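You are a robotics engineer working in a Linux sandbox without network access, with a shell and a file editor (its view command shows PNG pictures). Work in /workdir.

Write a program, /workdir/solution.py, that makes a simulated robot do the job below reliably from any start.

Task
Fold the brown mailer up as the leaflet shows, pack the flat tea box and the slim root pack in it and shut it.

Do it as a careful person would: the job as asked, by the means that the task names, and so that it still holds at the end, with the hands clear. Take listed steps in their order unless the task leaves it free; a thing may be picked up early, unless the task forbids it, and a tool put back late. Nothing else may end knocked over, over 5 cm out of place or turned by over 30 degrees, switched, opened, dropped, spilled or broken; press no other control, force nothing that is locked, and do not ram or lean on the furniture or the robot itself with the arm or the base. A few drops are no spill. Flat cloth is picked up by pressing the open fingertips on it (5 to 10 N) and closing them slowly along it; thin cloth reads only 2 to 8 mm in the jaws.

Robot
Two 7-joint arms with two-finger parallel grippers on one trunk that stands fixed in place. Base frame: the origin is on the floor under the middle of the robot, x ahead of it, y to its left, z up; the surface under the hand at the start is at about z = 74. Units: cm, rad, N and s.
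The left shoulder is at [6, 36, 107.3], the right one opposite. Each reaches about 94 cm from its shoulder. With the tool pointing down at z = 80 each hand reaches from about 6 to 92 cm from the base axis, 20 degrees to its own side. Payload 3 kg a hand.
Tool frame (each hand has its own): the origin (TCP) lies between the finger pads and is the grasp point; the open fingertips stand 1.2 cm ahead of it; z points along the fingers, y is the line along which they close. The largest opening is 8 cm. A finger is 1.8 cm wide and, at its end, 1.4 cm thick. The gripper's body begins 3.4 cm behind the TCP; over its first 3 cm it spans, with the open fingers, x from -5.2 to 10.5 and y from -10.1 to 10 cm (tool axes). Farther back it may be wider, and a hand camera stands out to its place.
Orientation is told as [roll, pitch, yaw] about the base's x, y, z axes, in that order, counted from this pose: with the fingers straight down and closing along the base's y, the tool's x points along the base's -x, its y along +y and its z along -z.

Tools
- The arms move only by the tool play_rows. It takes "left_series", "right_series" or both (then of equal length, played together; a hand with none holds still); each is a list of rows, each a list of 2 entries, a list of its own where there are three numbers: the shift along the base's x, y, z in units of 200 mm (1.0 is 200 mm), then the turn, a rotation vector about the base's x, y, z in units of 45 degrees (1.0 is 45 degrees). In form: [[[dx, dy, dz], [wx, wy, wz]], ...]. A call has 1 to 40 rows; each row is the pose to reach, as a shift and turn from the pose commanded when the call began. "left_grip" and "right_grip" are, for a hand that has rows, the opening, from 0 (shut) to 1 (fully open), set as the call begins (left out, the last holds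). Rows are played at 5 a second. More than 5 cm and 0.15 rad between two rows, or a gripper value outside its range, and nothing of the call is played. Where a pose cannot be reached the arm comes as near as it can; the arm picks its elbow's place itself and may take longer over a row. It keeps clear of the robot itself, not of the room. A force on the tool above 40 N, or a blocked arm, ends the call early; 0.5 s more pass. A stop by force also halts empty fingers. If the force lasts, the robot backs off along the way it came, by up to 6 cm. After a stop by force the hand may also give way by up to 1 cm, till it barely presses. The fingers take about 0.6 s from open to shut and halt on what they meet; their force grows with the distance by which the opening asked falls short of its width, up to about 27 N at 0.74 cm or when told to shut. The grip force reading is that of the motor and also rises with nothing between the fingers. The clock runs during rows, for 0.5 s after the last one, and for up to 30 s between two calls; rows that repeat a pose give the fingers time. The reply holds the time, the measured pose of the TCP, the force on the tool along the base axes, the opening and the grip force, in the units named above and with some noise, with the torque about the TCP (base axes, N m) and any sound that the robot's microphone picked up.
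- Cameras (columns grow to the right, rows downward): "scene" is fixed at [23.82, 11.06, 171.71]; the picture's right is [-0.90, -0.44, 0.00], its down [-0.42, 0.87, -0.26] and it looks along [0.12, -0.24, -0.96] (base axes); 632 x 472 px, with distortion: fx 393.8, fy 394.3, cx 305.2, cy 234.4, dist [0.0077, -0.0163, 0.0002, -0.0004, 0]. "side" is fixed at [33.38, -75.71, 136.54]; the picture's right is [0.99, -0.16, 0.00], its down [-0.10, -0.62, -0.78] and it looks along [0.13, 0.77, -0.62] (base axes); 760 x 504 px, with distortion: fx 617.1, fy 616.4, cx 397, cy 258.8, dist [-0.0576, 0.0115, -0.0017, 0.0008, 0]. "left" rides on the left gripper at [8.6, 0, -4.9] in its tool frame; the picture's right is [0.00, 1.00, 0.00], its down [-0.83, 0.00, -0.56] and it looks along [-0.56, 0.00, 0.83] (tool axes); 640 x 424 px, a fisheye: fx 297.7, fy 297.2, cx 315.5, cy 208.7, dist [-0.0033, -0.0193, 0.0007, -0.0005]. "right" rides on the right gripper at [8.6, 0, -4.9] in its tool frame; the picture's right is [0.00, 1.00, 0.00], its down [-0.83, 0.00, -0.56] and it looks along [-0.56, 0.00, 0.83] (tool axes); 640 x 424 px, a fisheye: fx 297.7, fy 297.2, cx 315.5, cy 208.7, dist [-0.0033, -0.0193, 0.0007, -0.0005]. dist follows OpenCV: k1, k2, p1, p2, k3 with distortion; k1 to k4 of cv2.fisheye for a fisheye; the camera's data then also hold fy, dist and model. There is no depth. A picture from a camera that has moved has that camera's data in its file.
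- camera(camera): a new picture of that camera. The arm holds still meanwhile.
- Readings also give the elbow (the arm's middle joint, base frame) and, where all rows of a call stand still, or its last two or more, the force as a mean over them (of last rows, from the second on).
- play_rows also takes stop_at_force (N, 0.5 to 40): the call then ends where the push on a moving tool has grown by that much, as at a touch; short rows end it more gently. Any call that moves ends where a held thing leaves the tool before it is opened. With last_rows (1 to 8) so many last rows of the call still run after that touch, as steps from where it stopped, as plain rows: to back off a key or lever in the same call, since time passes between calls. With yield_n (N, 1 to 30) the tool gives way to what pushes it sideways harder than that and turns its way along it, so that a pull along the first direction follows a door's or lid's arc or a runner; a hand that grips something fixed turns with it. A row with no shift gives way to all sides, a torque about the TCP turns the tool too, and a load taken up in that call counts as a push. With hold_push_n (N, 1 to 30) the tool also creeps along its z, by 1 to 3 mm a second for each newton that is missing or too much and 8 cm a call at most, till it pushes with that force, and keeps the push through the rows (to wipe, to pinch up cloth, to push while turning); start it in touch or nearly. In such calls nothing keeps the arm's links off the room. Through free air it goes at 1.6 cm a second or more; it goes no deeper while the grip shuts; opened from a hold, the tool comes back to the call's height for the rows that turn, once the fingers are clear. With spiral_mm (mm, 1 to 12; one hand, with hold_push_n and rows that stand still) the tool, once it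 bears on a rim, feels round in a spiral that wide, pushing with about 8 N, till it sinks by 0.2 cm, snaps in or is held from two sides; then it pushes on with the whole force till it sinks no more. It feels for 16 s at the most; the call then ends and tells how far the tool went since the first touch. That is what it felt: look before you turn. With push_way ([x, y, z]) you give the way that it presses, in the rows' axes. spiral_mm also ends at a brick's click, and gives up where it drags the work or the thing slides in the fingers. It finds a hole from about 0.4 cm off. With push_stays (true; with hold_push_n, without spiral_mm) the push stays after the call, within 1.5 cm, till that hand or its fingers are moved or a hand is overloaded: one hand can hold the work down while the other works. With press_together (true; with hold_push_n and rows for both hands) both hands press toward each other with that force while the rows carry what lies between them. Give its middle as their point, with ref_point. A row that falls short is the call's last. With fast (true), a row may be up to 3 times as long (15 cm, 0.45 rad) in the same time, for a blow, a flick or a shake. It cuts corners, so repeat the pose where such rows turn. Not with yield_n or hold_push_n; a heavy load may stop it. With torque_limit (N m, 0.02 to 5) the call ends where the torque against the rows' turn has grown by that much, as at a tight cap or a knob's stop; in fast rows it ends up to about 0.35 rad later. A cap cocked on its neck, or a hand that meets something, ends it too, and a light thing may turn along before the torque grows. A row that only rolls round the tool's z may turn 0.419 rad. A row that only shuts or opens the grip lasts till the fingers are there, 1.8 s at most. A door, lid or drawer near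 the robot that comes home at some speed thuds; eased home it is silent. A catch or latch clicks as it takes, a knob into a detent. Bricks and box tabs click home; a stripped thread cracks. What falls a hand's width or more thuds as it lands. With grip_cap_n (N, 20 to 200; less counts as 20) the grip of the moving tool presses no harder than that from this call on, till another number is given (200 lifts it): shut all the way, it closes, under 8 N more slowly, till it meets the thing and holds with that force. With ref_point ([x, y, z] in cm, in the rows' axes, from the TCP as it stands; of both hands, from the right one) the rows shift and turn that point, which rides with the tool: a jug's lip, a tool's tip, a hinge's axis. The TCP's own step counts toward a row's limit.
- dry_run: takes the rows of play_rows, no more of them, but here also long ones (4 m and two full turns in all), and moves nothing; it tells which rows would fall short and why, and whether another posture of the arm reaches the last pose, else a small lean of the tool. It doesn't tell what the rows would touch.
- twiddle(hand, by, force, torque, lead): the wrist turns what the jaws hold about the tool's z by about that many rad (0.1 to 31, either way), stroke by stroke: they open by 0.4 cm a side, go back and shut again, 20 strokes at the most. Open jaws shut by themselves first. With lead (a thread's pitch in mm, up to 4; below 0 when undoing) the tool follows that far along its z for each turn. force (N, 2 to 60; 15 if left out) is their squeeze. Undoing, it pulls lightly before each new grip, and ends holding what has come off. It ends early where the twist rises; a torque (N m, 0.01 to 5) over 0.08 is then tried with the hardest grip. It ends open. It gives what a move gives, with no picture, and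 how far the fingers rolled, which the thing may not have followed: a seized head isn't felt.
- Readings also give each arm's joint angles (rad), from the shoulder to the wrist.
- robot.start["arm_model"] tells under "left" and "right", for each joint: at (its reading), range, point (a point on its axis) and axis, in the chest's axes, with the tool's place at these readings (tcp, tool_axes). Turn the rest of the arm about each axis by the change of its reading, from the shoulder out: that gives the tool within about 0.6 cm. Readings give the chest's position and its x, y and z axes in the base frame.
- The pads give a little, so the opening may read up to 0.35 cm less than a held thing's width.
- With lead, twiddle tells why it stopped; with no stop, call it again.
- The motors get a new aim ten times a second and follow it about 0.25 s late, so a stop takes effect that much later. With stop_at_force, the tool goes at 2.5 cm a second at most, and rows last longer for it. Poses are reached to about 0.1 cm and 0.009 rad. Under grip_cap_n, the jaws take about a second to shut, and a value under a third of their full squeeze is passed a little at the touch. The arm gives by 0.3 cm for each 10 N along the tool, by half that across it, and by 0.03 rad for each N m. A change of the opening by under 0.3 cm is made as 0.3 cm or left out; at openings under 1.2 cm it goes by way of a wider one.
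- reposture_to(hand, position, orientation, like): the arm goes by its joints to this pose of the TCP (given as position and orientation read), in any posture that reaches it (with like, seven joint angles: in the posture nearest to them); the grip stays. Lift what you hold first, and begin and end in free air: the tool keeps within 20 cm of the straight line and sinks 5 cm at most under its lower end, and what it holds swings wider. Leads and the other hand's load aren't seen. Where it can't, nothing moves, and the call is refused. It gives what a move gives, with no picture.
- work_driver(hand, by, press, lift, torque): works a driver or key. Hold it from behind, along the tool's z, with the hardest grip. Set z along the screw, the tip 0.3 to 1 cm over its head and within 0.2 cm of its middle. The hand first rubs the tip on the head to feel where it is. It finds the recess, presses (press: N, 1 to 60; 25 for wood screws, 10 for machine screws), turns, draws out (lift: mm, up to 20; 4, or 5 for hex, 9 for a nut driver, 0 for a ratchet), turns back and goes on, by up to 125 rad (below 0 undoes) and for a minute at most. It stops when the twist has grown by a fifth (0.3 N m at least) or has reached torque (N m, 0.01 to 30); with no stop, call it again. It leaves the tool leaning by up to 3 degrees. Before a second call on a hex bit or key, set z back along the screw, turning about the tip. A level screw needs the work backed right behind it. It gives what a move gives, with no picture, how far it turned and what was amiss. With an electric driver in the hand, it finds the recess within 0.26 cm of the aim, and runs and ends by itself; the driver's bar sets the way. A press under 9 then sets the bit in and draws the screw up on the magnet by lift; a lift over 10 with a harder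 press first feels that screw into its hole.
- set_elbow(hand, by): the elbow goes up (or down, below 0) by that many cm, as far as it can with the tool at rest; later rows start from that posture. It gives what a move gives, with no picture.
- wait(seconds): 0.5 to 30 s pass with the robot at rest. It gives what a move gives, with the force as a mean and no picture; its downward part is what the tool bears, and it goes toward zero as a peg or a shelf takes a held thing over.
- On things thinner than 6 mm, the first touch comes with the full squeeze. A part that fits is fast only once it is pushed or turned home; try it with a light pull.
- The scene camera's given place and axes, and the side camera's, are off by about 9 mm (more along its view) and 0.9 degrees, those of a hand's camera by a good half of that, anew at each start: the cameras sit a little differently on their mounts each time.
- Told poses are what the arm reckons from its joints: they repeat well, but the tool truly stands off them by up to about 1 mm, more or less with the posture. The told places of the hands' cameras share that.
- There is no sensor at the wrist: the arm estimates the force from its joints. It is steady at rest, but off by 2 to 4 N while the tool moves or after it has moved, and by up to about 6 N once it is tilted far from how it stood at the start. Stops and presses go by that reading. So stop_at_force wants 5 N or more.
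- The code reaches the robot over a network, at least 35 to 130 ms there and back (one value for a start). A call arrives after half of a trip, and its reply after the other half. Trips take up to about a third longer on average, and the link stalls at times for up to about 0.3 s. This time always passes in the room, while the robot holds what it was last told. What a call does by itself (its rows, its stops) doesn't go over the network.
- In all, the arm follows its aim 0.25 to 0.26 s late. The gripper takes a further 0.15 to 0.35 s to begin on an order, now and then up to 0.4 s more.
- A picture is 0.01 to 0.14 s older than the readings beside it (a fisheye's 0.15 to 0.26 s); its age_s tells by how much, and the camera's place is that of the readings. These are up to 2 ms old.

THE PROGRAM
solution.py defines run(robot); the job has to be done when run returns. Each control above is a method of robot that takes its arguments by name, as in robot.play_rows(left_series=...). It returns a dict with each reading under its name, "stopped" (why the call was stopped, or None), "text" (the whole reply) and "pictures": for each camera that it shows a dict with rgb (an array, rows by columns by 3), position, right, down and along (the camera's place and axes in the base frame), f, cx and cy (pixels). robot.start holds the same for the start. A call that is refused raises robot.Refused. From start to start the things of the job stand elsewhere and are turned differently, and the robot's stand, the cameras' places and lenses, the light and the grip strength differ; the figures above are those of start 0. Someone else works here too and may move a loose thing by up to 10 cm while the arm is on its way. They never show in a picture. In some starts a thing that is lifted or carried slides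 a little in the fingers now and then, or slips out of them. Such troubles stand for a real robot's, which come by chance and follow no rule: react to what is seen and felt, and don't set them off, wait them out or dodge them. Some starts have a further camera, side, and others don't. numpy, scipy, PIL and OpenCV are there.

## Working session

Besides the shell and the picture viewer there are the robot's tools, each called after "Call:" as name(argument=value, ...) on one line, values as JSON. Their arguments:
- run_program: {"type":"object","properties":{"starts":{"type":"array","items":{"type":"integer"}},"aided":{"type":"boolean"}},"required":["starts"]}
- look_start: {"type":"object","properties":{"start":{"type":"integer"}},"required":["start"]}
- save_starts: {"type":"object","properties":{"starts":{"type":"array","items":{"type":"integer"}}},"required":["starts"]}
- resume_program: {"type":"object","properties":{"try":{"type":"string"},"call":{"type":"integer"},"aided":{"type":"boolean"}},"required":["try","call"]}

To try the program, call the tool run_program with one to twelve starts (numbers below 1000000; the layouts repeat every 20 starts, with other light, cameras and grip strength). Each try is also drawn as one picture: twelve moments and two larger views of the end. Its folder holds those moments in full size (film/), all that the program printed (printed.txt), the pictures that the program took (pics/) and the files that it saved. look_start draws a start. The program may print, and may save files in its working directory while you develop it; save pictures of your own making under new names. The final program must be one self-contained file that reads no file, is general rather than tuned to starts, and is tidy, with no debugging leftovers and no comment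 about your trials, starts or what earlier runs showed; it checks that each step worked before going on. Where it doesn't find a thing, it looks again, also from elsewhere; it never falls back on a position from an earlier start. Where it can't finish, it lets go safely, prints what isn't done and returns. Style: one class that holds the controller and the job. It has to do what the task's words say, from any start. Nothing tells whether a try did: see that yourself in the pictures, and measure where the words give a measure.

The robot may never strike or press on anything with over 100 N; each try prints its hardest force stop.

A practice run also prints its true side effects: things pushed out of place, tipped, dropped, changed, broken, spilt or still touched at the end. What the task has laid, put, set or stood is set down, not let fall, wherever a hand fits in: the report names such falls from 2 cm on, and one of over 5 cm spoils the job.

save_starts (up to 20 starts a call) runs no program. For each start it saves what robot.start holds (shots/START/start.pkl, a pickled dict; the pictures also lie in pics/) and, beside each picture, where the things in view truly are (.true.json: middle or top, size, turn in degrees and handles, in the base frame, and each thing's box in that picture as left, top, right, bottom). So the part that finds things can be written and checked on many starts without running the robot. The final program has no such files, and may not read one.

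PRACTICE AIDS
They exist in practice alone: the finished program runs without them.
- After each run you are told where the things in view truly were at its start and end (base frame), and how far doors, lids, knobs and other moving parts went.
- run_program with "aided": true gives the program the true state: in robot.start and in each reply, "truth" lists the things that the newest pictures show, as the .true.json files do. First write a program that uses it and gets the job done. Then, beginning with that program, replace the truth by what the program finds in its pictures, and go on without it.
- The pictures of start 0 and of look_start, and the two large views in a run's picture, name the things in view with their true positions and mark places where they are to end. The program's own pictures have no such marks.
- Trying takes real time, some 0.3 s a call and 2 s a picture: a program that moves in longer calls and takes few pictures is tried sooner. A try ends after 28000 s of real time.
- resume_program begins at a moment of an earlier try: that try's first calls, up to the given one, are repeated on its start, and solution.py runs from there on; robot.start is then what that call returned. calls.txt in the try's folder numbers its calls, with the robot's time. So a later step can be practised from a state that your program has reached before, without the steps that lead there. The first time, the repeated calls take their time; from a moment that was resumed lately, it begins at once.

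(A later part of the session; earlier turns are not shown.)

Call:
run_program(starts=[3,6,9,13,19,2], aided=true)

```text
start 3: the program ran to its end; ended at 191 s after 92 calls; force stops 1, the hardest at 41 N; side effects: none; picture: runs/071_start3/film.png
truly, at the start (base frame, cm): brown mailer middle [49.5, 6.9, 74.1], turned -18.0 degrees; flat tea box middle [47.6, -12.0, 74.8], turned -146.0 degrees; brown mailer inside top [49.7, 7.3, 74.3], turned -18.0 degrees; slim root pack middle [39.8, 36.9, 74.8], turned 113.0 degrees; muslin middle [61.8, -27.7, 75.8], its own corners [[71.1, -28.2, 74.5], [66.5, -22.0, 74.1], [53.3, -22.0, 74.1], [59.5, -37.7, 74.1]], 23% lying open; brown mailer right front ear middle [56.2, -3.1, 74.1], turned to -0.0 degrees (shut 90.0, open 0.0); brown mailer left lid wing middle [45.9, 23.7, 74.1], turned to 0.0 degrees (shut 90.0, open 0.0); brown mailer tuck flap middle [56.4, 27.6, 74.1], turned to -0.0 degrees (shut 90.0, open 0.0); brown mailer front wall middle [47.2, -0.2, 74.1], turned to 0.0 degrees (shut 90.0, open 0.0); brown mailer lid middle [54.2, 21.0, 74.1], turned to -0.0 degrees (shut 90.0, open 0.0); brown mailer right wall top middle [62.7, 2.5, 74.1], turned to -0.0 degrees (shut 90.0, open 0.0); brown mailer right outer wall middle [59.7, 3.5, 74.1], turned to -0.0 degrees (shut 90.0, open 0.0); brown mailer right inner wall middle [65.7, 1.5, 74.1], turned to -0.0 degrees (shut 90.0, open 0.0); brown mailer left back ear middle [42.9, 16.8, 74.1], turned to 0.0 degrees (shut 90.0, open 0.0); brown mailer back wall middle [51.9, 14.0, 74.1], turned to -0.0 degrees (shut 90.0, open 0.0); brown mailer right lid wing middle [62.5, 18.2, 74.1], turned to 0.0 degrees (shut 90.0, open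 0.0)
truly, at the end (base frame, cm): brown mailer middle [44.4, -4.7, 74.6], turned -1.0 degrees; flat tea box middle [43.4, -16.0, 74.8], turned -124.0 degrees; brown mailer inside top [44.4, -4.3, 74.8], turned -1.0 degrees; slim root pack middle [39.5, 37.1, 74.8], turned 111.0 degrees; basket middle [50.1, -49.8, 76.5], turned -85.0 degrees; muslin middle [61.8, -27.7, 75.8], its own corners [[71.1, -28.2, 74.5], [66.5, -22.0, 74.1], [53.3, -22.0, 74.1], [59.5, -37.7, 74.1]], 23% lying open; steel platter middle [67.5, -48.3, 75.2], turned -85.0 degrees; brown mailer tuck flap middle [44.9, 16.1, 76.1], turned to 57.1 degrees (shut 90.0, open 0.0); brown mailer front wall middle [44.3, -10.1, 76.8], turned to 78.4 degrees (shut 90.0, open 0.0); brown mailer right front ear middle [53.8, -10.3, 76.7], turned to -0.8 degrees (shut 90.0, open 0.0); folded yellow t-shirt middle [48.1, 71.1, 76.9], turned -84.0 degrees; brown mailer lid middle [44.8, 10.1, 74.5], turned to -2.7 degrees (shut 90.0, open 0.0); brown mailer left front ear middle [34.8, -9.9, 76.7], turned to -0.8 degrees (shut 90.0, open 0.0); brown mailer right lid wing middle [53.5, 9.9, 74.5], turned to 0.0 degrees (shut 90.0, open 0.0); folded yellow t-shirt middle [49.8, 71.7, 74.9], turned -86.0 degrees; brown mailer left lid wing middle [36.0, 10.3, 74.5], turned to 0.0 degrees (shut 90.0, open 0.0)
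truly, parts that move: brown mailer right front ear turns from 90 (shut) to 0 (open) degrees: -0 at the start, -7.7 to -0 on the way, -0.8 at the end; brown mailer left lid wing turns from 90 (shut) to 0 (open) degrees: 0 at the start, 0 to 0 on the way, 0 at the end; brown mailer tuck flap turns from 90 (shut) to 0 (open) degrees: -0 at the start, -0 to 100.8 on the way, 57.1 at the end; brown mailer front wall turns from 90 (shut) to 0 (open) degrees: 0 at the start, 0 to 138.5 on the way, 78.4 at the end; brown mailer lid turns from 90 (shut) to 0 (open) degrees: -0 at the start, -11.6 to 1 on the way, -2.7 at the end; brown mailer right wall top turns from 90 (shut) to 0 (open) degrees: -0 at the start, -0 to -0 on the way, -0 at the end; brown mailer right outer wall turns from 90 (shut) to 0 (open) degrees: -0 at the start, -0 to 0.8 on the way, 0.3 at the end; brown mailer right inner wall turns from 90 (shut) to 0 (open) degrees: -0 at the start, -0 to -0 on the way, -0 at the end
fold the back wall and the tuck flap: an arm was held up
EXC ['rest_of_job:1109', 'see_through:1104', 'see_through:1027', 'attempt:1010', 'act:1102'] ValueError: no retry fold the back wall and the tuck flap

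start 6: the program ran to its end; ended at 672 s after 367 calls; force stops 0; side effects: none; picture: runs/071_start6/film.png
truly, at the start (base frame, cm): brown mailer middle [39.9, 6.3, 74.1], turned -73.0 degrees; flat tea box middle [41.6, -23.1, 74.8], turned 170.0 degrees; brown mailer inside top [40.3, 6.4, 74.3], turned -73.0 degrees; slim root pack middle [31.0, 31.3, 74.8], turned -119.0 degrees; brown mailer right inner wall middle [44.9, -9.9, 74.1], turned to -0.0 degrees (shut 90.0, open 0.0); brown mailer right wall top middle [44.0, -7.0, 74.1], turned to -0.0 degrees (shut 90.0, open 0.0); brown mailer right back ear middle [49.7, -0.6, 74.1], turned to 0.0 degrees (shut 90.0, open 0.0); brown mailer right lid wing middle [56.6, 2.3, 74.1], turned to 0.0 degrees (shut 90.0, open 0.0); leaflet middle [76.1, 2.5, 87.3], turned -77.0 degrees; brown mailer right outer wall middle [43.0, -3.9, 74.1], turned to -0.0 degrees (shut 90.0, open 0.0); brown mailer right front ear middle [35.7, -5.0, 74.1], turned to -0.0 degrees (shut 90.0, open 0.0); muslin middle [50.6, -37.8, 75.8], its own corners [[59.9, -38.8, 74.5], [55.6, -32.3, 74.1], [42.4, -31.6, 74.1], [47.7, -47.6, 74.1]], 23% lying open; brown mailer back wall middle [47.1, 8.5, 74.1], turned to -0.0 degrees (shut 90.0, open 0.0); brown mailer lid middle [54.1, 10.7, 74.1], turned to -0.0 degrees (shut 90.0, open 0.0); brown mailer tuck flap middle [60.7, 12.7, 74.1], turned to -0.0 degrees (shut 90.0, open 0.0); brown mailer left lid wing middle [51.4, 19.0, 74.1], turned to 0.0 degrees (shut 90.0, open 0.0)
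truly, at the end (base frame, cm): brown mailer middle [39.8, 0.0, 74.1], turned -88.0 degrees; flat tea box middle [39.9, 0.3, 75.1], turned -88.0 degrees; brown mailer inside top [40.2, 0.0, 74.3], turned -88.0 degrees; slim root pack middle [30.9, 31.4, 74.8], turned -120.0 degrees; muslin middle [50.6, -37.8, 75.8], its own corners [[59.9, -38.8, 74.5], [55.6, -32.3, 74.1], [42.4, -31.6, 74.1], [47.7, -47.6, 74.1]], 23% lying open; folded yellow t-shirt middle [42.6, 61.6, 76.9], turned -87.0 degrees; steel platter middle [55.1, -58.7, 75.2], turned -88.0 degrees; basket middle [37.7, -59.2, 76.5], turned -88.0 degrees; folded yellow t-shirt middle [44.3, 62.2, 74.9], turned -90.0 degrees; brown mailer left lid wing middle [48.6, 9.0, 81.0], turned to 0.0 degrees (shut 90.0, open 0.0); brown mailer right lid wing middle [49.2, -8.5, 81.0], turned to -1.5 degrees (shut 90.0, open 0.0); brown mailer right wall top middle [40.1, -7.6, 79.9], turned to 89.9 degrees (shut 90.0, open 0.0); brown mailer left wall top middle [39.6, 7.5, 79.9], turned to 90.0 degrees (shut 90.0, open 0.0); brown mailer right outer wall middle [40.1, -7.9, 77.0], turned to 89.5 degrees (shut 90.0, open 0.0); brown mailer right back ear middle [42.8, -7.5, 76.9], turned to 89.4 degrees (shut 90.0, open 0.0); brown mailer left back ear middle [42.3, 7.6, 76.9], turned to 89.4 degrees (shut 90.0, open 0.0)
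truly, parts that move: brown mailer right inner wall turns from 90 (shut) to 0 (open) degrees: -0 at the start, -0 to 98.7 on the way, 89.4 at the end; brown mailer right wall top turns from 90 (shut) to 0 (open) degrees: -0 at the start, -3.4 to 99.2 on the way, 89.9 at the end; brown mailer right back ear turns from 90 (shut) to 0 (open) degrees: 0 at the start, -11.5 to 154.5 on the way, 89.4 at the end; brown mailer right lid wing turns from 90 (shut) to 0 (open) degrees: 0 at the start, -1.5 to 0 on the way, -1.5 at the end; brown mailer right outer wall turns from 90 (shut) to 0 (open) degrees: -0 at the start, -0 to 90.5 on the way, 89.5 at the end; brown mailer right front ear turns from 90 (shut) to 0 (open) degrees: -0 at the start, -9.2 to 155.1 on the way, 89.4 at the end; brown mailer back wall turns from 90 (shut) to 0 (open) degrees: -0 at the start, -6.9 to 140.2 on the way, 89.1 at the end; brown mailer lid turns from 90 (shut) to 0 (open) degrees: -0 at the start, -123.7 to 0.1 on the way, -73.8 at the end
pack the tea box: an arm was held up
let go: an arm was held up
let go: an arm was held up
pack the tea box: it has been moved
pack the tea box: it has been moved
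pack the tea box: it has been moved
EXC ['rest_of_job:1109', 'see_through:1104', 'see_through:1027', 'attempt:1010', 'act:1102'] ValueError: no retry pack the tea box

start 9: the program ran to its end; ended at 70 s after 43 calls; force stops 1, the hardest at 46 N; side effects: none; picture: runs/071_start9/film.png
truly, at the start (base frame, cm): brown mailer middle [37.5, 3.2, 74.1], turned -119.0 degrees; flat tea box middle [33.0, -25.6, 74.8], turned 7.0 degrees; brown mailer inside top [37.8, 3.0, 74.3], turned -119.0 degrees; slim root pack middle [34.5, 26.5, 74.8], turned 161.0 degrees; muslin middle [45.7, -40.3, 75.8], its own corners [[54.7, -42.6, 74.5], [51.4, -35.5, 74.1], [38.4, -33.1, 74.1], [41.6, -49.7, 74.1]], 23% lying open; brown mailer tuck flap middle [56.6, -7.3, 74.1], turned to -0.0 degrees (shut 90.0, open 0.0); brown mailer left inner wall middle [45.6, 18.1, 74.1], turned to -0.0 degrees (shut 90.0, open 0.0); brown mailer right lid wing middle [46.3, -11.6, 74.1], turned to 0.0 degrees (shut 90.0, open 0.0); brown mailer left wall top middle [44.1, 15.4, 74.1], turned to -0.0 degrees (shut 90.0, open 0.0); brown mailer lid middle [50.5, -3.9, 74.1], turned to -0.0 degrees (shut 90.0, open 0.0); brown mailer left outer wall middle [42.6, 12.6, 74.1], turned to -0.0 degrees (shut 90.0, open 0.0); folded yellow t-shirt middle [50.8, 59.3, 76.9], turned -95.0 degrees; brown mailer left back ear middle [48.5, 8.0, 74.1], turned to 0.0 degrees (shut 90.0, open 0.0); leaflet middle [78.5, 3.6, 87.3], turned -107.0 degrees; folded yellow t-shirt middle [52.6, 59.6, 74.9], turned -97.0 degrees; brown mailer left lid wing middle [54.7, 3.8, 74.1], turned to 0.0 degrees (shut 90.0, open 0.0)
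truly, at the end (base frame, cm): brown mailer middle [34.9, 1.8, 74.2], turned -120.0 degrees; flat tea box middle [33.0, -25.6, 74.8], turned 7.0 degrees; brown mailer inside top [35.3, 1.6, 74.3], turned -120.0 degrees; slim root pack middle [34.5, 26.5, 74.8], turned 161.0 degrees; muslin middle [45.7, -40.3, 75.8], its own corners [[54.7, -42.6, 74.5], [51.4, -35.5, 74.1], [38.4, -33.1, 74.1], [41.6, -49.7, 74.1]], 23% lying open; folded yellow t-shirt middle [50.8, 59.3, 76.9], turned -95.0 degrees; folded yellow t-shirt middle [52.6, 59.6, 74.9], turned -97.0 degrees; steel platter middle [47.5, -61.6, 75.2], turned -96.0 degrees; brown mailer left inner wall middle [43.4, 16.5, 74.2], turned to 0.7 degrees (shut 90.0, open 0.0); basket middle [30.1, -59.8, 76.5], turned -96.0 degrees; brown mailer left wall top middle [41.8, 13.8, 74.2], turned to 0.7 degrees (shut 90.0, open 0.0); brown mailer right lid wing middle [43.4, -13.2, 74.2], turned to 0.7 degrees (shut 90.0, open 0.0); brown mailer left front ear middle [33.3, 13.7, 74.2], turned to 0.2 degrees (shut 90.0, open 0.0); brown mailer left outer wall middle [40.2, 11.1, 74.2], turned to -0.0 degrees (shut 90.0, open 0.0); brown mailer tuck flap middle [53.8, -9.1, 74.2], turned to 0.0 degrees (shut 90.0, open 0.0); brown mailer right back ear middle [36.5, -10.1, 74.2], turned to 0.4 degrees (shut 90.0, open 0.0)
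truly, parts that move: brown mailer tuck flap turns from 90 (shut) to 0 (open) degrees: -0 at the start, -0 to -0 on the way, 0 at the end; brown mailer left inner wall turns from 90 (shut) to 0 (open) degrees: -0 at the start, -0 to 0.7 on the way, 0.7 at the end; brown mailer right lid wing turns from 90 (shut) to 0 (open) degrees: 0 at the start, 0 to 0.7 on the way, 0.7 at the end; brown mailer left wall top turns from 90 (shut) to 0 (open) degrees: -0 at the start, -0 to 0.7 on the way, 0.7 at the end; brown mailer lid turns from 90 (shut) to 0 (open) degrees: -0 at the start, -0.2 to -0 on the way, -0.2 at the end; brown mailer left outer wall turns from 90 (shut) to 0 (open) degrees: -0 at the start, -0 to 0.3 on the way, -0 at the end; brown mailer left back ear turns from 90 (shut) to 0 (open) degrees: 0 at the start, 0 to 1.2 on the way, 1.2 at the end; brown mailer left lid wing turns from 90 (shut) to 0 (open) degrees: 0 at the start, 0 to 1.1 on the way, 1.1 at the end
stand the front wall up: an arm was held up
EXC ['rest_of_job:1109', 'see_through:1104', 'see_through:1027', 'attempt:1010', 'act:1102'] ValueError: no retry stand the front wall up

start 13: the program ran to its end; ended at 641 s after 360 calls; force stops 0; side effects: none; picture: runs/071_start13/film.png
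truly, at the start (base frame, cm): brown mailer middle [44.6, 13.6, 74.1], turned -68.0 degrees; flat tea box middle [36.0, -13.3, 74.8], turned 58.0 degrees; brown mailer inside top [45.0, 13.8, 74.3], turned -68.0 degrees; slim root pack middle [40.2, 43.9, 74.8], turned 124.0 degrees; brown mailer left inner wall middle [38.1, 29.3, 74.1], turned to -0.0 degrees (shut 90.0, open 0.0); brown mailer left wall top middle [39.3, 26.5, 74.1], turned to -0.0 degrees (shut 90.0, open 0.0); brown mailer left back ear middle [47.8, 25.2, 74.1], turned to 0.0 degrees (shut 90.0, open 0.0); brown mailer left outer wall middle [40.5, 23.5, 74.1], turned to -0.0 degrees (shut 90.0, open 0.0); brown mailer left lid wing middle [55.0, 27.3, 74.1], turned to 0.0 degrees (shut 90.0, open 0.0); brown mailer right inner wall middle [51.0, -2.1, 74.1], turned to -0.0 degrees (shut 90.0, open 0.0); brown mailer right wall top middle [49.9, 0.8, 74.1], turned to -0.0 degrees (shut 90.0, open 0.0); brown mailer right back ear middle [55.0, 7.6, 74.1], turned to 0.0 degrees (shut 90.0, open 0.0); brown mailer left front ear middle [34.2, 19.6, 74.1], turned to -0.0 degrees (shut 90.0, open 0.0); brown mailer right outer wall middle [48.6, 3.7, 74.1], turned to -0.0 degrees (shut 90.0, open 0.0); brown mailer right lid wing middle [61.6, 11.1, 74.1], turned to 0.0 degrees (shut 90.0, open 0.0); brown mailer back wall middle [51.5, 16.5, 74.1], turned to -0.0 degrees (shut 90.0, open 0.0)
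truly, at the end (base frame, cm): brown mailer middle [44.5, 0.5, 74.1], turned -87.0 degrees; flat tea box middle [44.6, 0.3, 75.1], turned 92.0 degrees; brown mailer inside top [44.9, 0.5, 74.3], turned -87.0 degrees; slim root pack middle [40.2, 43.9, 74.8], turned 124.0 degrees; basket middle [42.7, -47.9, 76.5], turned -87.0 degrees; steel platter middle [60.2, -47.0, 75.2], turned -87.0 degrees; muslin middle [55.0, -25.8, 75.6], its own corners [[64.5, -26.9, 74.4], [60.1, -20.6, 74.1], [46.0, -18.9, 74.7], [53.9, -35.2, 74.1]], 23% lying open; brown mailer left lid wing middle [53.1, 9.7, 81.0], turned to 0.0 degrees (shut 90.0, open 0.0); brown mailer left wall top middle [44.1, 8.0, 79.9], turned to 90.0 degrees (shut 90.0, open 0.0); brown mailer right lid wing middle [54.1, -7.8, 81.0], turned to -0.9 degrees (shut 90.0, open 0.0); small balance middle [55.0, -68.8, 77.2], turned -87.0 degrees; brown mailer right wall top middle [44.9, -7.1, 79.9], turned to 89.8 degrees (shut 90.0, open 0.0); brown mailer left outer wall middle [44.1, 8.3, 77.0], turned to 89.5 degrees (shut 90.0, open 0.0); brown mailer left back ear middle [46.8, 8.1, 76.9], turned to 89.4 degrees (shut 90.0, open 0.0); brown mailer left inner wall middle [44.1, 7.6, 77.1], turned to 89.3 degrees (shut 90.0, open 0.0); brown mailer right outer wall middle [44.9, -7.4, 77.0], turned to 89.5 degrees (shut 90.0, open 0.0)
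truly, parts that move: brown mailer left inner wall turns from 90 (shut) to 0 (open) degrees: -0 at the start, -0 to 108.1 on the way, 89.3 at the end; brown mailer left wall top turns from 90 (shut) to 0 (open) degrees: -0 at the start, -2.6 to 98.3 on the way, 90 at the end; brown mailer left back ear turns from 90 (shut) to 0 (open) degrees: 0 at the start, -11 to 139.1 on the way, 89.4 at the end; brown mailer left outer wall turns from 90 (shut) to 0 (open) degrees: -0 at the start, -0 to 90.4 on the way, 89.5 at the end; brown mailer left lid wing turns from 90 (shut) to 0 (open) degrees: 0 at the start, 0 to 0 on the way, 0 at the end; brown mailer right inner wall turns from 90 (shut) to 0 (open) degrees: -0 at the start, -0 to 109.9 on the way, 89.4 at the end; brown mailer right wall top turns from 90 (shut) to 0 (open) degrees: -0 at the start, -3.7 to 99.3 on the way, 89.8 at the end; brown mailer right back ear turns from 90 (shut) to 0 (open) degrees: 0 at the start, -11 to 154.9 on the way, 89.4 at the end
pack the tea box: an arm was held up
let go: an arm was held up
let go: an arm was held up
pack the tea box: it has been moved
pack the tea box: it has been moved
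pack the tea box: it has been moved
EXC ['rest_of_job:1109', 'see_through:1104', 'see_through:1027', 'attempt:1010', 'act:1102'] ValueError: no retry pack the tea box

start 19: the program ran to its end; ended at 436 s after 231 calls; force stops 0; side effects: none; picture: runs/071_start19/film.png
truly, at the start (base frame, cm): brown mailer middle [55.5, -10.2, 74.1], turned -55.0 degrees; flat tea box middle [56.5, -32.2, 74.8], turned 123.0 degrees; brown mailer inside top [55.8, -9.9, 74.3], turned -55.0 degrees; slim root pack middle [53.4, 23.9, 74.8], turned -94.0 degrees; brown mailer left lid wing middle [62.7, 5.5, 74.1], turned to 0.0 degrees (shut 90.0, open 0.0); brown mailer right front ear middle [54.8, -22.2, 74.1], turned to -0.0 degrees (shut 90.0, open 0.0); brown mailer left back ear middle [56.1, 1.8, 74.1], turned to 0.0 degrees (shut 90.0, open 0.0); brown mailer left inner wall middle [45.8, 3.8, 74.1], turned to -0.0 degrees (shut 90.0, open 0.0); muslin middle [61.8, -46.2, 75.8], its own corners [[71.0, -47.9, 74.5], [67.2, -41.1, 74.1], [54.2, -39.3, 74.1], [58.2, -55.7, 74.1]], 23% lying open; brown mailer left wall top middle [47.6, 1.3, 74.1], turned to -0.0 degrees (shut 90.0, open 0.0); brown mailer right wall top middle [63.4, -21.6, 74.1], turned to -0.0 degrees (shut 90.0, open 0.0); brown mailer right inner wall middle [65.1, -24.1, 74.1], turned to -0.0 degrees (shut 90.0, open 0.0); brown mailer front wall middle [49.3, -14.4, 74.1], turned to 0.0 degrees (shut 90.0, open 0.0); brown mailer right outer wall middle [61.6, -19.0, 74.1], turned to -0.0 degrees (shut 90.0, open 0.0); brown mailer left outer wall middle [49.4, -1.4, 74.1], turned to -0.0 degrees (shut 90.0, open 0.0); brown mailer tuck flap middle [73.4, 2.2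, 74.1], turned to -0.0 degrees (shut 90.0, open 0.0)
truly, at the end (base frame, cm): brown mailer middle [45.8, 0.2, 74.1], turned -92.0 degrees; flat tea box middle [56.5, -32.2, 74.8], turned 123.0 degrees; brown mailer inside top [46.2, 0.2, 74.3], turned -92.0 degrees; slim root pack middle [47.9, 28.2, 74.8], turned -153.0 degrees; muslin middle [61.8, -46.2, 75.8], its own corners [[71.0, -47.9, 74.5], [67.2, -41.1, 74.1], [54.2, -39.3, 74.1], [58.2, -55.7, 74.1]], 23% lying open; folded yellow t-shirt middle [61.5, 53.6, 76.9], turned -92.0 degrees; folded yellow t-shirt middle [63.2, 54.0, 74.9], turned -94.0 degrees; brown mailer left wall top middle [46.3, 11.4, 79.0], turned to 55.5 degrees (shut 90.0, open 0.0); basket middle [47.3, -66.4, 76.5], turned -93.0 degrees; brown mailer left inner wall middle [46.1, 8.8, 80.4], turned to 49.4 degrees (shut 90.0, open 0.0); brown mailer right lid wing middle [54.5, -8.9, 80.9], turned to 0.0 degrees (shut 90.0, open 0.0); brown mailer left lid wing middle [55.3, 8.5, 80.9], turned to -0.7 degrees (shut 90.0, open 0.0); brown mailer right wall top middle [45.5, -7.3, 79.9], turned to 89.5 degrees (shut 90.0, open 0.0); brown mailer left outer wall middle [46.2, 9.8, 76.4], turned to 51.6 degrees (shut 90.0, open 0.0); brown mailer right outer wall middle [45.5, -7.7, 77.0], turned to 89.5 degrees (shut 90.0, open 0.0); brown mailer left front ear middle [43.4, 7.9, 76.9], turned to 86.7 degrees (shut 90.0, open 0.0)
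truly, parts that move: brown mailer left lid wing turns from 90 (shut) to 0 (open) degrees: 0 at the start, -0.7 to 0 on the way, -0.7 at the end; brown mailer right front ear turns from 90 (shut) to 0 (open) degrees: -0 at the start, -4.4 to 154.7 on the way, 89.4 at the end; brown mailer left back ear turns from 90 (shut) to 0 (open) degrees: 0 at the start, -9.7 to 154.9 on the way, 87.7 at the end; brown mailer left inner wall turns from 90 (shut) to 0 (open) degrees: -0 at the start, -0 to 87.5 on the way, 49.4 at the end; brown mailer left wall top turns from 90 (shut) to 0 (open) degrees: -0 at the start, -3.6 to 99.5 on the way, 55.5 at the end; brown mailer right wall top turns from 90 (shut) to 0 (open) degrees: -0 at the start, -2.6 to 97.3 on the way, 89.5 at the end; brown mailer right inner wall turns from 90 (shut) to 0 (open) degrees: -0 at the start, -0 to 110.1 on the way, 89.8 at the end; brown mailer front wall turns from 90 (shut) to 0 (open) degrees: 0 at the start, 0 to 136.8 on the way, 89.1 at the end
lock the left wall: the tab did not click home
EXC ['rest_of_job:1109', 'see_through:1104', 'see_through:1027', 'attempt:1010', 'act:1102'] ValueError: no retry lock the left wall

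start 2: the program ran to its end; ended at 321 s after 159 calls; force stops 1, the hardest at 40 N; side effects: order pack on the floor; picture: runs/071_start2/film.png
truly, at the start (base frame, cm): brown mailer middle [48.1, -16.5, 74.1], turned -141.0 degrees; flat tea box middle [44.0, -39.9, 74.8], turned 117.0 degrees; brown mailer inside top [48.3, -16.8, 74.3], turned -141.0 degrees; slim root pack middle [48.6, 15.6, 74.8], turned 154.0 degrees; brown mailer left inner wall middle [61.2, -5.7, 74.1], turned to -0.0 degrees (shut 90.0, open 0.0); brown mailer left wall top middle [58.8, -7.7, 74.1], turned to -0.0 degrees (shut 90.0, open 0.0); brown mailer right inner wall middle [34.9, -27.2, 74.1], turned to -0.0 degrees (shut 90.0, open 0.0); leaflet middle [90.2, -3.7, 87.3], turned -83.0 degrees; brown mailer right wall top middle [37.3, -25.3, 74.1], turned to -0.0 degrees (shut 90.0, open 0.0); brown mailer right back ear middle [45.4, -28.2, 74.1], turned to 0.0 degrees (shut 90.0, open 0.0); brown mailer left outer wall middle [56.4, -9.7, 74.1], turned to -0.0 degrees (shut 90.0, open 0.0); brown mailer right outer wall middle [39.8, -23.2, 74.1], turned to -0.0 degrees (shut 90.0, open 0.0); brown mailer right lid wing middle [50.7, -33.5, 74.1], turned to 0.0 degrees (shut 90.0, open 0.0); brown mailer left front ear middle [50.8, -4.8, 74.1], turned to -0.0 degrees (shut 90.0, open 0.0); brown mailer left back ear middle [60.1, -16.1, 74.1], turned to 0.0 degrees (shut 90.0, open 0.0); brown mailer right front ear middle [36.1, -16.8, 74.1], turned to -0.0 degrees (shut 90.0, open 0.0)
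truly, at the end (base frame, cm): brown mailer middle [45.0, -0.4, 74.1], turned -93.0 degrees; flat tea box middle [44.0, -39.9, 74.8], turned 117.0 degrees; brown mailer inside top [45.4, -0.4, 74.3], turned -93.0 degrees; slim root pack middle [-70.6, 12.6, 2.3], turned -152.0 degrees; folded yellow t-shirt middle [60.6, 48.1, 76.9], turned -92.0 degrees; folded yellow t-shirt middle [62.4, 48.5, 74.9], turned -95.0 degrees; muslin middle [59.8, -51.7, 75.8], its own corners [[68.9, -53.5, 74.5], [65.2, -46.6, 74.1], [52.2, -44.7, 74.1], [56.1, -61.2, 74.1]], 23% lying open; brown mailer left inner wall middle [45.9, 16.5, 74.4], turned to 1.2 degrees (shut 90.0, open 0.0); brown mailer right lid wing middle [54.0, -9.6, 80.7], turned to 0.0 degrees (shut 90.0, open 0.0); brown mailer left wall top middle [45.7, 13.4, 74.2], turned to 1.1 degrees (shut 90.0, open 0.0); brown mailer right wall top middle [44.7, -7.9, 80.0], turned to 70.4 degrees (shut 90.0, open 0.0); brown mailer left lid wing middle [54.9, 7.8, 80.7], turned to 0.0 degrees (shut 90.0, open 0.0); brown mailer left front ear middle [40.7, 9.3, 76.8], turned to 0.8 degrees (shut 90.0, open 0.0); brown mailer left back ear middle [50.4, 8.8, 76.8], turned to -1.1 degrees (shut 90.0, open 0.0); brown mailer right outer wall middle [44.6, -8.3, 77.0], turned to 89.7 degrees (shut 90.0, open 0.0); brown mailer right back ear middle [47.5, -8.1, 77.0], turned to 89.4 degrees (shut 90.0, open 0.0)
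truly, parts that move: brown mailer left inner wall turns from 90 (shut) to 0 (open) degrees: -0 at the start, -0 to 2.9 on the way, 1.2 at the end; brown mailer left wall top turns from 90 (shut) to 0 (open) degrees: -0 at the start, -0 to 3.4 on the way, 1.1 at the end; brown mailer right inner wall turns from 90 (shut) to 0 (open) degrees: -0 at the start, -0 to 107.1 on the way, 107.1 at the end; brown mailer right wall top turns from 90 (shut) to 0 (open) degrees: -0 at the start, -2.5 to 98.3 on the way, 70.4 at the end; brown mailer right back ear turns from 90 (shut) to 0 (open) degrees: 0 at the start, -8.5 to 140.9 on the way, 89.4 at the end; brown mailer left outer wall turns from 90 (shut) to 0 (open) degrees: -0 at the start, -0 to 2.9 on the way, 0.8 at the end; brown mailer right outer wall turns from 90 (shut) to 0 (open) degrees: -0 at the start, -0 to 90.4 on the way, 89.7 at the end; brown mailer right lid wing turns from 90 (shut) to 0 (open) degrees: 0 at the start, 0 to 0 on the way, 0 at the end
lock the right wall: an arm was held up
EXC ['rest_of_job:1109', 'see_through:1104', 'see_through:1027', 'attempt:1010', 'act:1102'] ValueError: no retry lock the right wall
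```

```bash
cd /workdir && cat src/a_head.py src/b_motion.py
```

```text
"""Folds a die-cut mailer with two arms, packs two flat things in it and shuts it.

Lengths are in cm and angles in degrees; poses are 4x4 matrices. The mailer's own frame lies on
the table under the middle of its floor: x to the right wall, y to the lid, z up.
"""
import re
from contextlib import suppress
from functools import partial

import cv2
import numpy as np
from scipy.spatial.transform import Rotation

SIDES = {"left": -1, "right": 1}
OTHER = {"left": "right", "right": "left"}
HEIGHT = 74.0
TIP = 1.22
CELL = 0.25
GRID = np.dstack(np.meshgrid(np.arange(10, 90, CELL), np.arange(-60, 60, CELL), HEIGHT))
GOODS = {"tea box": (10.0, 5.0), "root pack": (12.0, 4.6)}
THICK = 1.7
PLACE = {"x": 3, "y": 3, "yaw": 8}
DOWN = np.diag([-1.0, 1, -1, 1])
ELBOW_OUT = [-1.84, 1.16, 1.92, 2.5, -1.05, 1.44, -0.7]
CARD_TINT = np.array([0.35, -0.15], np.float32)  # log(R/G), log(B/G) of the card against the table


def shift(x=0.0, y=0.0, z=0.0):
    pose = np.eye(4)
    pose[:3, 3] = x, y, z
    return pose


def turn(x=0.0, y=0.0, z=0.0):
    """The turn by this rotation vector."""
    pose = np.eye(4)
    pose[:3, :3] = cv2.Rodrigues(np.radians([x, y, z]))[0]
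    return pose


def apply(pose, points):
    return np.asarray(points) @ pose[:3, :3].T + pose[:3, 3]


def unit(angle):
    return np.array([np.cos(np.radians(angle)), np.sin(np.radians(angle))])


def wrap(angle, period=360):
    return (angle + period / 2) % period - period / 2


def mirrored(*half):
    return list(half) + [(-x, y) for x, y in half[::-1]]


def die_cut():
    """Each panel's parent, its crease on the parent and its outline (along, away from the crease)."""
    ear = [(-0.3, 0), (-0.3, 4.0), (-0.7, 4.3), (-4.0, 4.3), (-5.45, 1.9), (-5.45, 0)]
    wing = [(-0.1, 0), (-0.5, 1.3), (-1.8, 3.0), (-4.0, 4.8), (-6.5, 4.8), (-8.35, 0)]
    panels = {
        "floor": (None, shift(z=0.15), mirrored((7.84, -4.66), (7.84, 4.66))),
        "front": ("floor", shift(y=-4.66) @ np.diag([1.0, -1, 1, 1]),
                  mirrored((7.48, 0), (7.48, 5.68), (1.05, 5.68), (0.55, 4.8))),
        "back": ("floor", shift(y=4.66), mirrored((7.48, 0), (7.48, 5.68))),
        "lid": ("back", shift(y=5.68), mirrored((6.7, 0), (6.7, 8.97))),
        "tuck": ("lid", shift(y=8.97), mirrored((6.3, 0), (6.3, 3.0), (5.7, 4.3), (4.4, 5.0))),
    }
    for side, sign in SIDES.items():
        for name, parent, x, outline in (
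                ("front ear", "front", 7.48, ear), ("back ear", "back", 7.48, ear), ("wing", "lid", 6.7, wing),
                ("outer", "floor", 7.84, mirrored((4.8, 0), (4.8, 5.69)))):
            panels[f"{side} {name}"] = parent, np.diag([sign, 1.0, 1, 1]) @ shift(x) @ turn(z=-90), outline
        panels[f"{side} top"] = f"{side} outer", shift(y=5.69), mirrored((4.4, 0), (4.4, 0.69))
        panels[f"{side} inner"] = f"{side} top", shift(y=0.69), mirrored((4.4, 0), (4.1, 5.58))
    return panels


PANELS = die_cut()


class MailerPacker:
    def __init__(self, robot):
        self.robot = robot
        self.reading = robot.start
        self.aim = {hand: self.pose(hand) for hand in SIDES}
        self.clicked = False
        self.table_tint = {}
        self.faces = {}
        self.rim = {name: self.cut_up(outline) for name, (_, _, outline) in PANELS.items()}
        mounts = [(camera, i) for camera in ("scene", *SIDES) for i in range(6)]
        self.state = dict.fromkeys([*PANELS, *mounts], 0.0) | {"x": 45.0, "y": 0.0, "yaw": -90.0}
        self.near, self.far = "right", "left"
        self.bench = None
        self.room = None

    # ---------------------------------------------------------------- moving

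    def pose(self, hand):
        vector = Rotation.from_euler("xyz", self.reading[f"{hand}_orientation"]).as_rotvec(degrees=True)
        return shift(*self.reading[f"{hand}_position"]) @ turn(*vector) @ DOWN

    def width(self, hand):
        return self.reading[f"{hand}_width"]

    @property
    def box(self):
        return self.frames()[None]

    @box.setter
    def box(self, pose):
        self.state.update(x=pose[0, 3], y=pose[1, 3], yaw=np.degrees(np.arctan2(pose[1, 0], pose[0, 0])))

    def at(self, hand, point, camera, ahead=0.0, lean=0.0, nod=0.0, tool=(0, 0, 0), frame=None):
        """The pose that puts a point of the tool on a point of the mailer, mirrored for the left hand.

        The hand's camera stands out toward the bearing `camera` (0 is outward, 90 toward the lid);
        the hand then leans toward its camera by `nod`, outward by `lean` and to the front by `ahead`.
        """
        sign = SIDES[hand]
        local = shift(*point) @ turn(x=ahead) @ turn(y=lean) @ turn(z=camera + 180) @ DOWN
        local = local @ turn(y=-nod) @ shift(*-np.array(tool))
        return (self.box if frame is None else frame) @ np.diag([sign, 1, 1, 1]) @ local @ np.diag([1, sign, 1, 1])

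    @staticmethod
    def split(hand, pose):
        """A pose as place, lean and yaw, the yaw within the one turn that the wrist has."""
        axis = np.cross([0, 0, -1], pose[:3, 2])
        size = np.linalg.norm(axis)
        lean = axis / max(size, 1e-9) * np.degrees(np.arctan2(size, -pose[2, 2]))
        upright = turn(*-lean) @ pose @ DOWN
        middle = np.degrees(np.arctan2(pose[1, 3] + 36 * SIDES[hand], pose[0, 3] - 6)) + 45 * SIDES[hand]
        yaw = middle + wrap(np.degrees(np.arctan2(upright[1, 0], upright[0, 0])) - middle)
        return np.array([*pose[:3, 3], *lean[:2], yaw])

    def rows(self, paths, step):
        """Cuts the hands' paths into rows of equal count, none longer than a step."""
        rows = {hand: [self.aim[hand]] for hand in paths}
        for index in range(max(map(len, paths.values()))):
            legs, count = {}, 1
            for hand, path in paths.items():
                start = self.split(hand, rows[hand][-1])
                change = self.split(hand, path[min(index, len(path) - 1)]) - start
                legs[hand] = start, change
                count = max(count, np.linalg.norm(change[:3]) / step, (np.hypot(*change[3:5]) + abs(change[5])) / 8.3)
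            for hand, (start, change) in legs.items():
                for row in np.linspace(start, start + change, int(np.ceil(count - 1e-6)) + 1)[1:]:
                    rows[hand].append(shift(*row[:3]) @ turn(*row[3:5]) @ turn(z=row[5]) @ DOWN)
        return {hand: path[1:] for hand, path in rows.items()}

    def series(self, hand, rows):
        start = self.aim[hand]
        return [[((row[:3, 3] - start[:3, 3]) / 20).tolist(),
                 (Rotation.from_matrix(row[:3, :3] @ start[:3, :3].T).as_rotvec(degrees=True) / 45).tolist()]
                for row in rows]

    def move(self, paths, grips=None, step=3.0, rest=0.0, laden=False, **options):
        """Moves the hands through their poses and rests there; False if a touch that was asked for ended it."""
        paths = {hand: path + path[-1:] * round(5 * rest) for hand, path in self.rows(paths, step).items()}
        options.update({f"{hand}_grip": min(opening, 8) / 8 for hand, opening in (grips or {}).items()})
        while any(paths.values()):
            rows = self.rows(paths, max(step, 1))
            self.reading = self.robot.play_rows(
                **{f"{hand}_series": self.series(hand, path[:40]) for hand, path in rows.items()}, **options)
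            text, stopped = self.reading["text"], self.reading["stopped"]
            self.clicked |= "click" in text
            last = re.search(r"row (\d+)", text) if stopped else None
            played = int(last[1]) if last else 40
            self.aim.update({hand: path[:played][-1] for hand, path in rows.items()})
            pressing = "hold_push_n" in options
            short = not pressing and any(np.abs(self.pose(hand) - self.aim[hand]).max() > 1.5 for hand in rows)
            if stopped or short or pressing:
                self.aim.update({hand: self.pose(hand) for hand in rows})
            if stopped and "stop_at_force" in options:
                return False
            if (stopped or short) and "left the tool" not in text:
                raise RuntimeError("an arm was held up")
            if stopped and laden:
                raise RuntimeError("it has slipped out of the fingers")
            paths = {hand: path[played:] for hand, path in rows.items()}
        return True

    def go(self, hand, *path, grip=None, **options):
        return self.move({hand: path or [self.aim[hand]]}, None if grip is None else {hand: grip}, **options)

    def rise(self, hand, by, **options):
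        return self.go(hand, shift(z=by) @ self.aim[hand], **options)

    def back_off(self, hand, by, **options):
        return self.go(hand, self.aim[hand] @ shift(z=-by), **options)

    def settle(self, hand, *path, **options):
        """Moves a free hand and takes its aim anew from where it comes to rest."""
        self.go(hand, *path, rest=0.6, **options)
        self.aim[hand] = self.pose(hand)

    @staticmethod
    def above(pose):
        return shift(z=max(2, HEIGHT + 17 - pose[2, 3])) @ pose

    def approach(self, hand, *path, **options):
        """Brings a free hand down to these poses from above."""
        self.settle(hand, self.above(path[0]), *path, **options)

    def park(self, *hands):
        """Takes free hands to their own sides, open, the cameras looking in."""
        homes = {hand: shift(47, -40 * SIDES[hand], HEIGHT + 27) @ turn(z=80 * SIDES[hand]) @ DOWN for hand in hands}
        away = [hand for hand in hands if np.abs(self.aim[hand] - homes[hand]).max() > 0.5]
        if away:
            with suppress(RuntimeError):
                self.move({hand: [self.above(self.aim[hand]), homes[hand]] for hand in away}, step=4)
        for hand in hands:
            if np.abs(np.subtract(self.reading[f"{hand}_joint angles"], ELBOW_OUT)).max() > 0.15:
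                self.reading = self.robot.reposture_to(hand=hand, position=homes[hand][:3, 3].tolist(),
                                                       orientation=[0, 0, 1.4 * SIDES[hand]], like=ELBOW_OUT)
                self.aim[hand] = self.pose(hand)
        self.move({hand: [homes[hand]] for hand in hands}, dict.fromkeys(hands, 8), rest=0.6)
        self.aim.update({hand: self.pose(hand) for hand in hands})

    def pinch(self, hand):
        """Shuts the fingers and checks that they hold one layer of card."""
        self.go(hand, grip=0, rest=1.0, grip_cap_n=200)
        self.check_pinch(hand)

    def check_pinch(self, *hands):
        if not all(0.12 < self.width(hand) < 0.75 for hand in hands):
            raise RuntimeError("the card is not between the fingers")

    def let_go(self, hand, opening=2.4, by=7):
        self.go(hand, grip=opening, rest=0.8)
        self.back_off(hand, by)

    def press_down(self, hand, pose):
        """Sets the shut fingers on the card from just above and leaves them pressing on it."""
        self.go(hand, shift(z=11) @ pose, shift(z=0.6) @ pose, grip=0)
        if self.rise(hand, -1.8, step=0.3, stop_at_force=10):
            raise RuntimeError("there is nothing to hold down")
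        self.rise(hand, -0.65, step=0.15)
        self.note(f"press {self.aim[hand][2, 3] - pose[2, 3]:.2f}")
```

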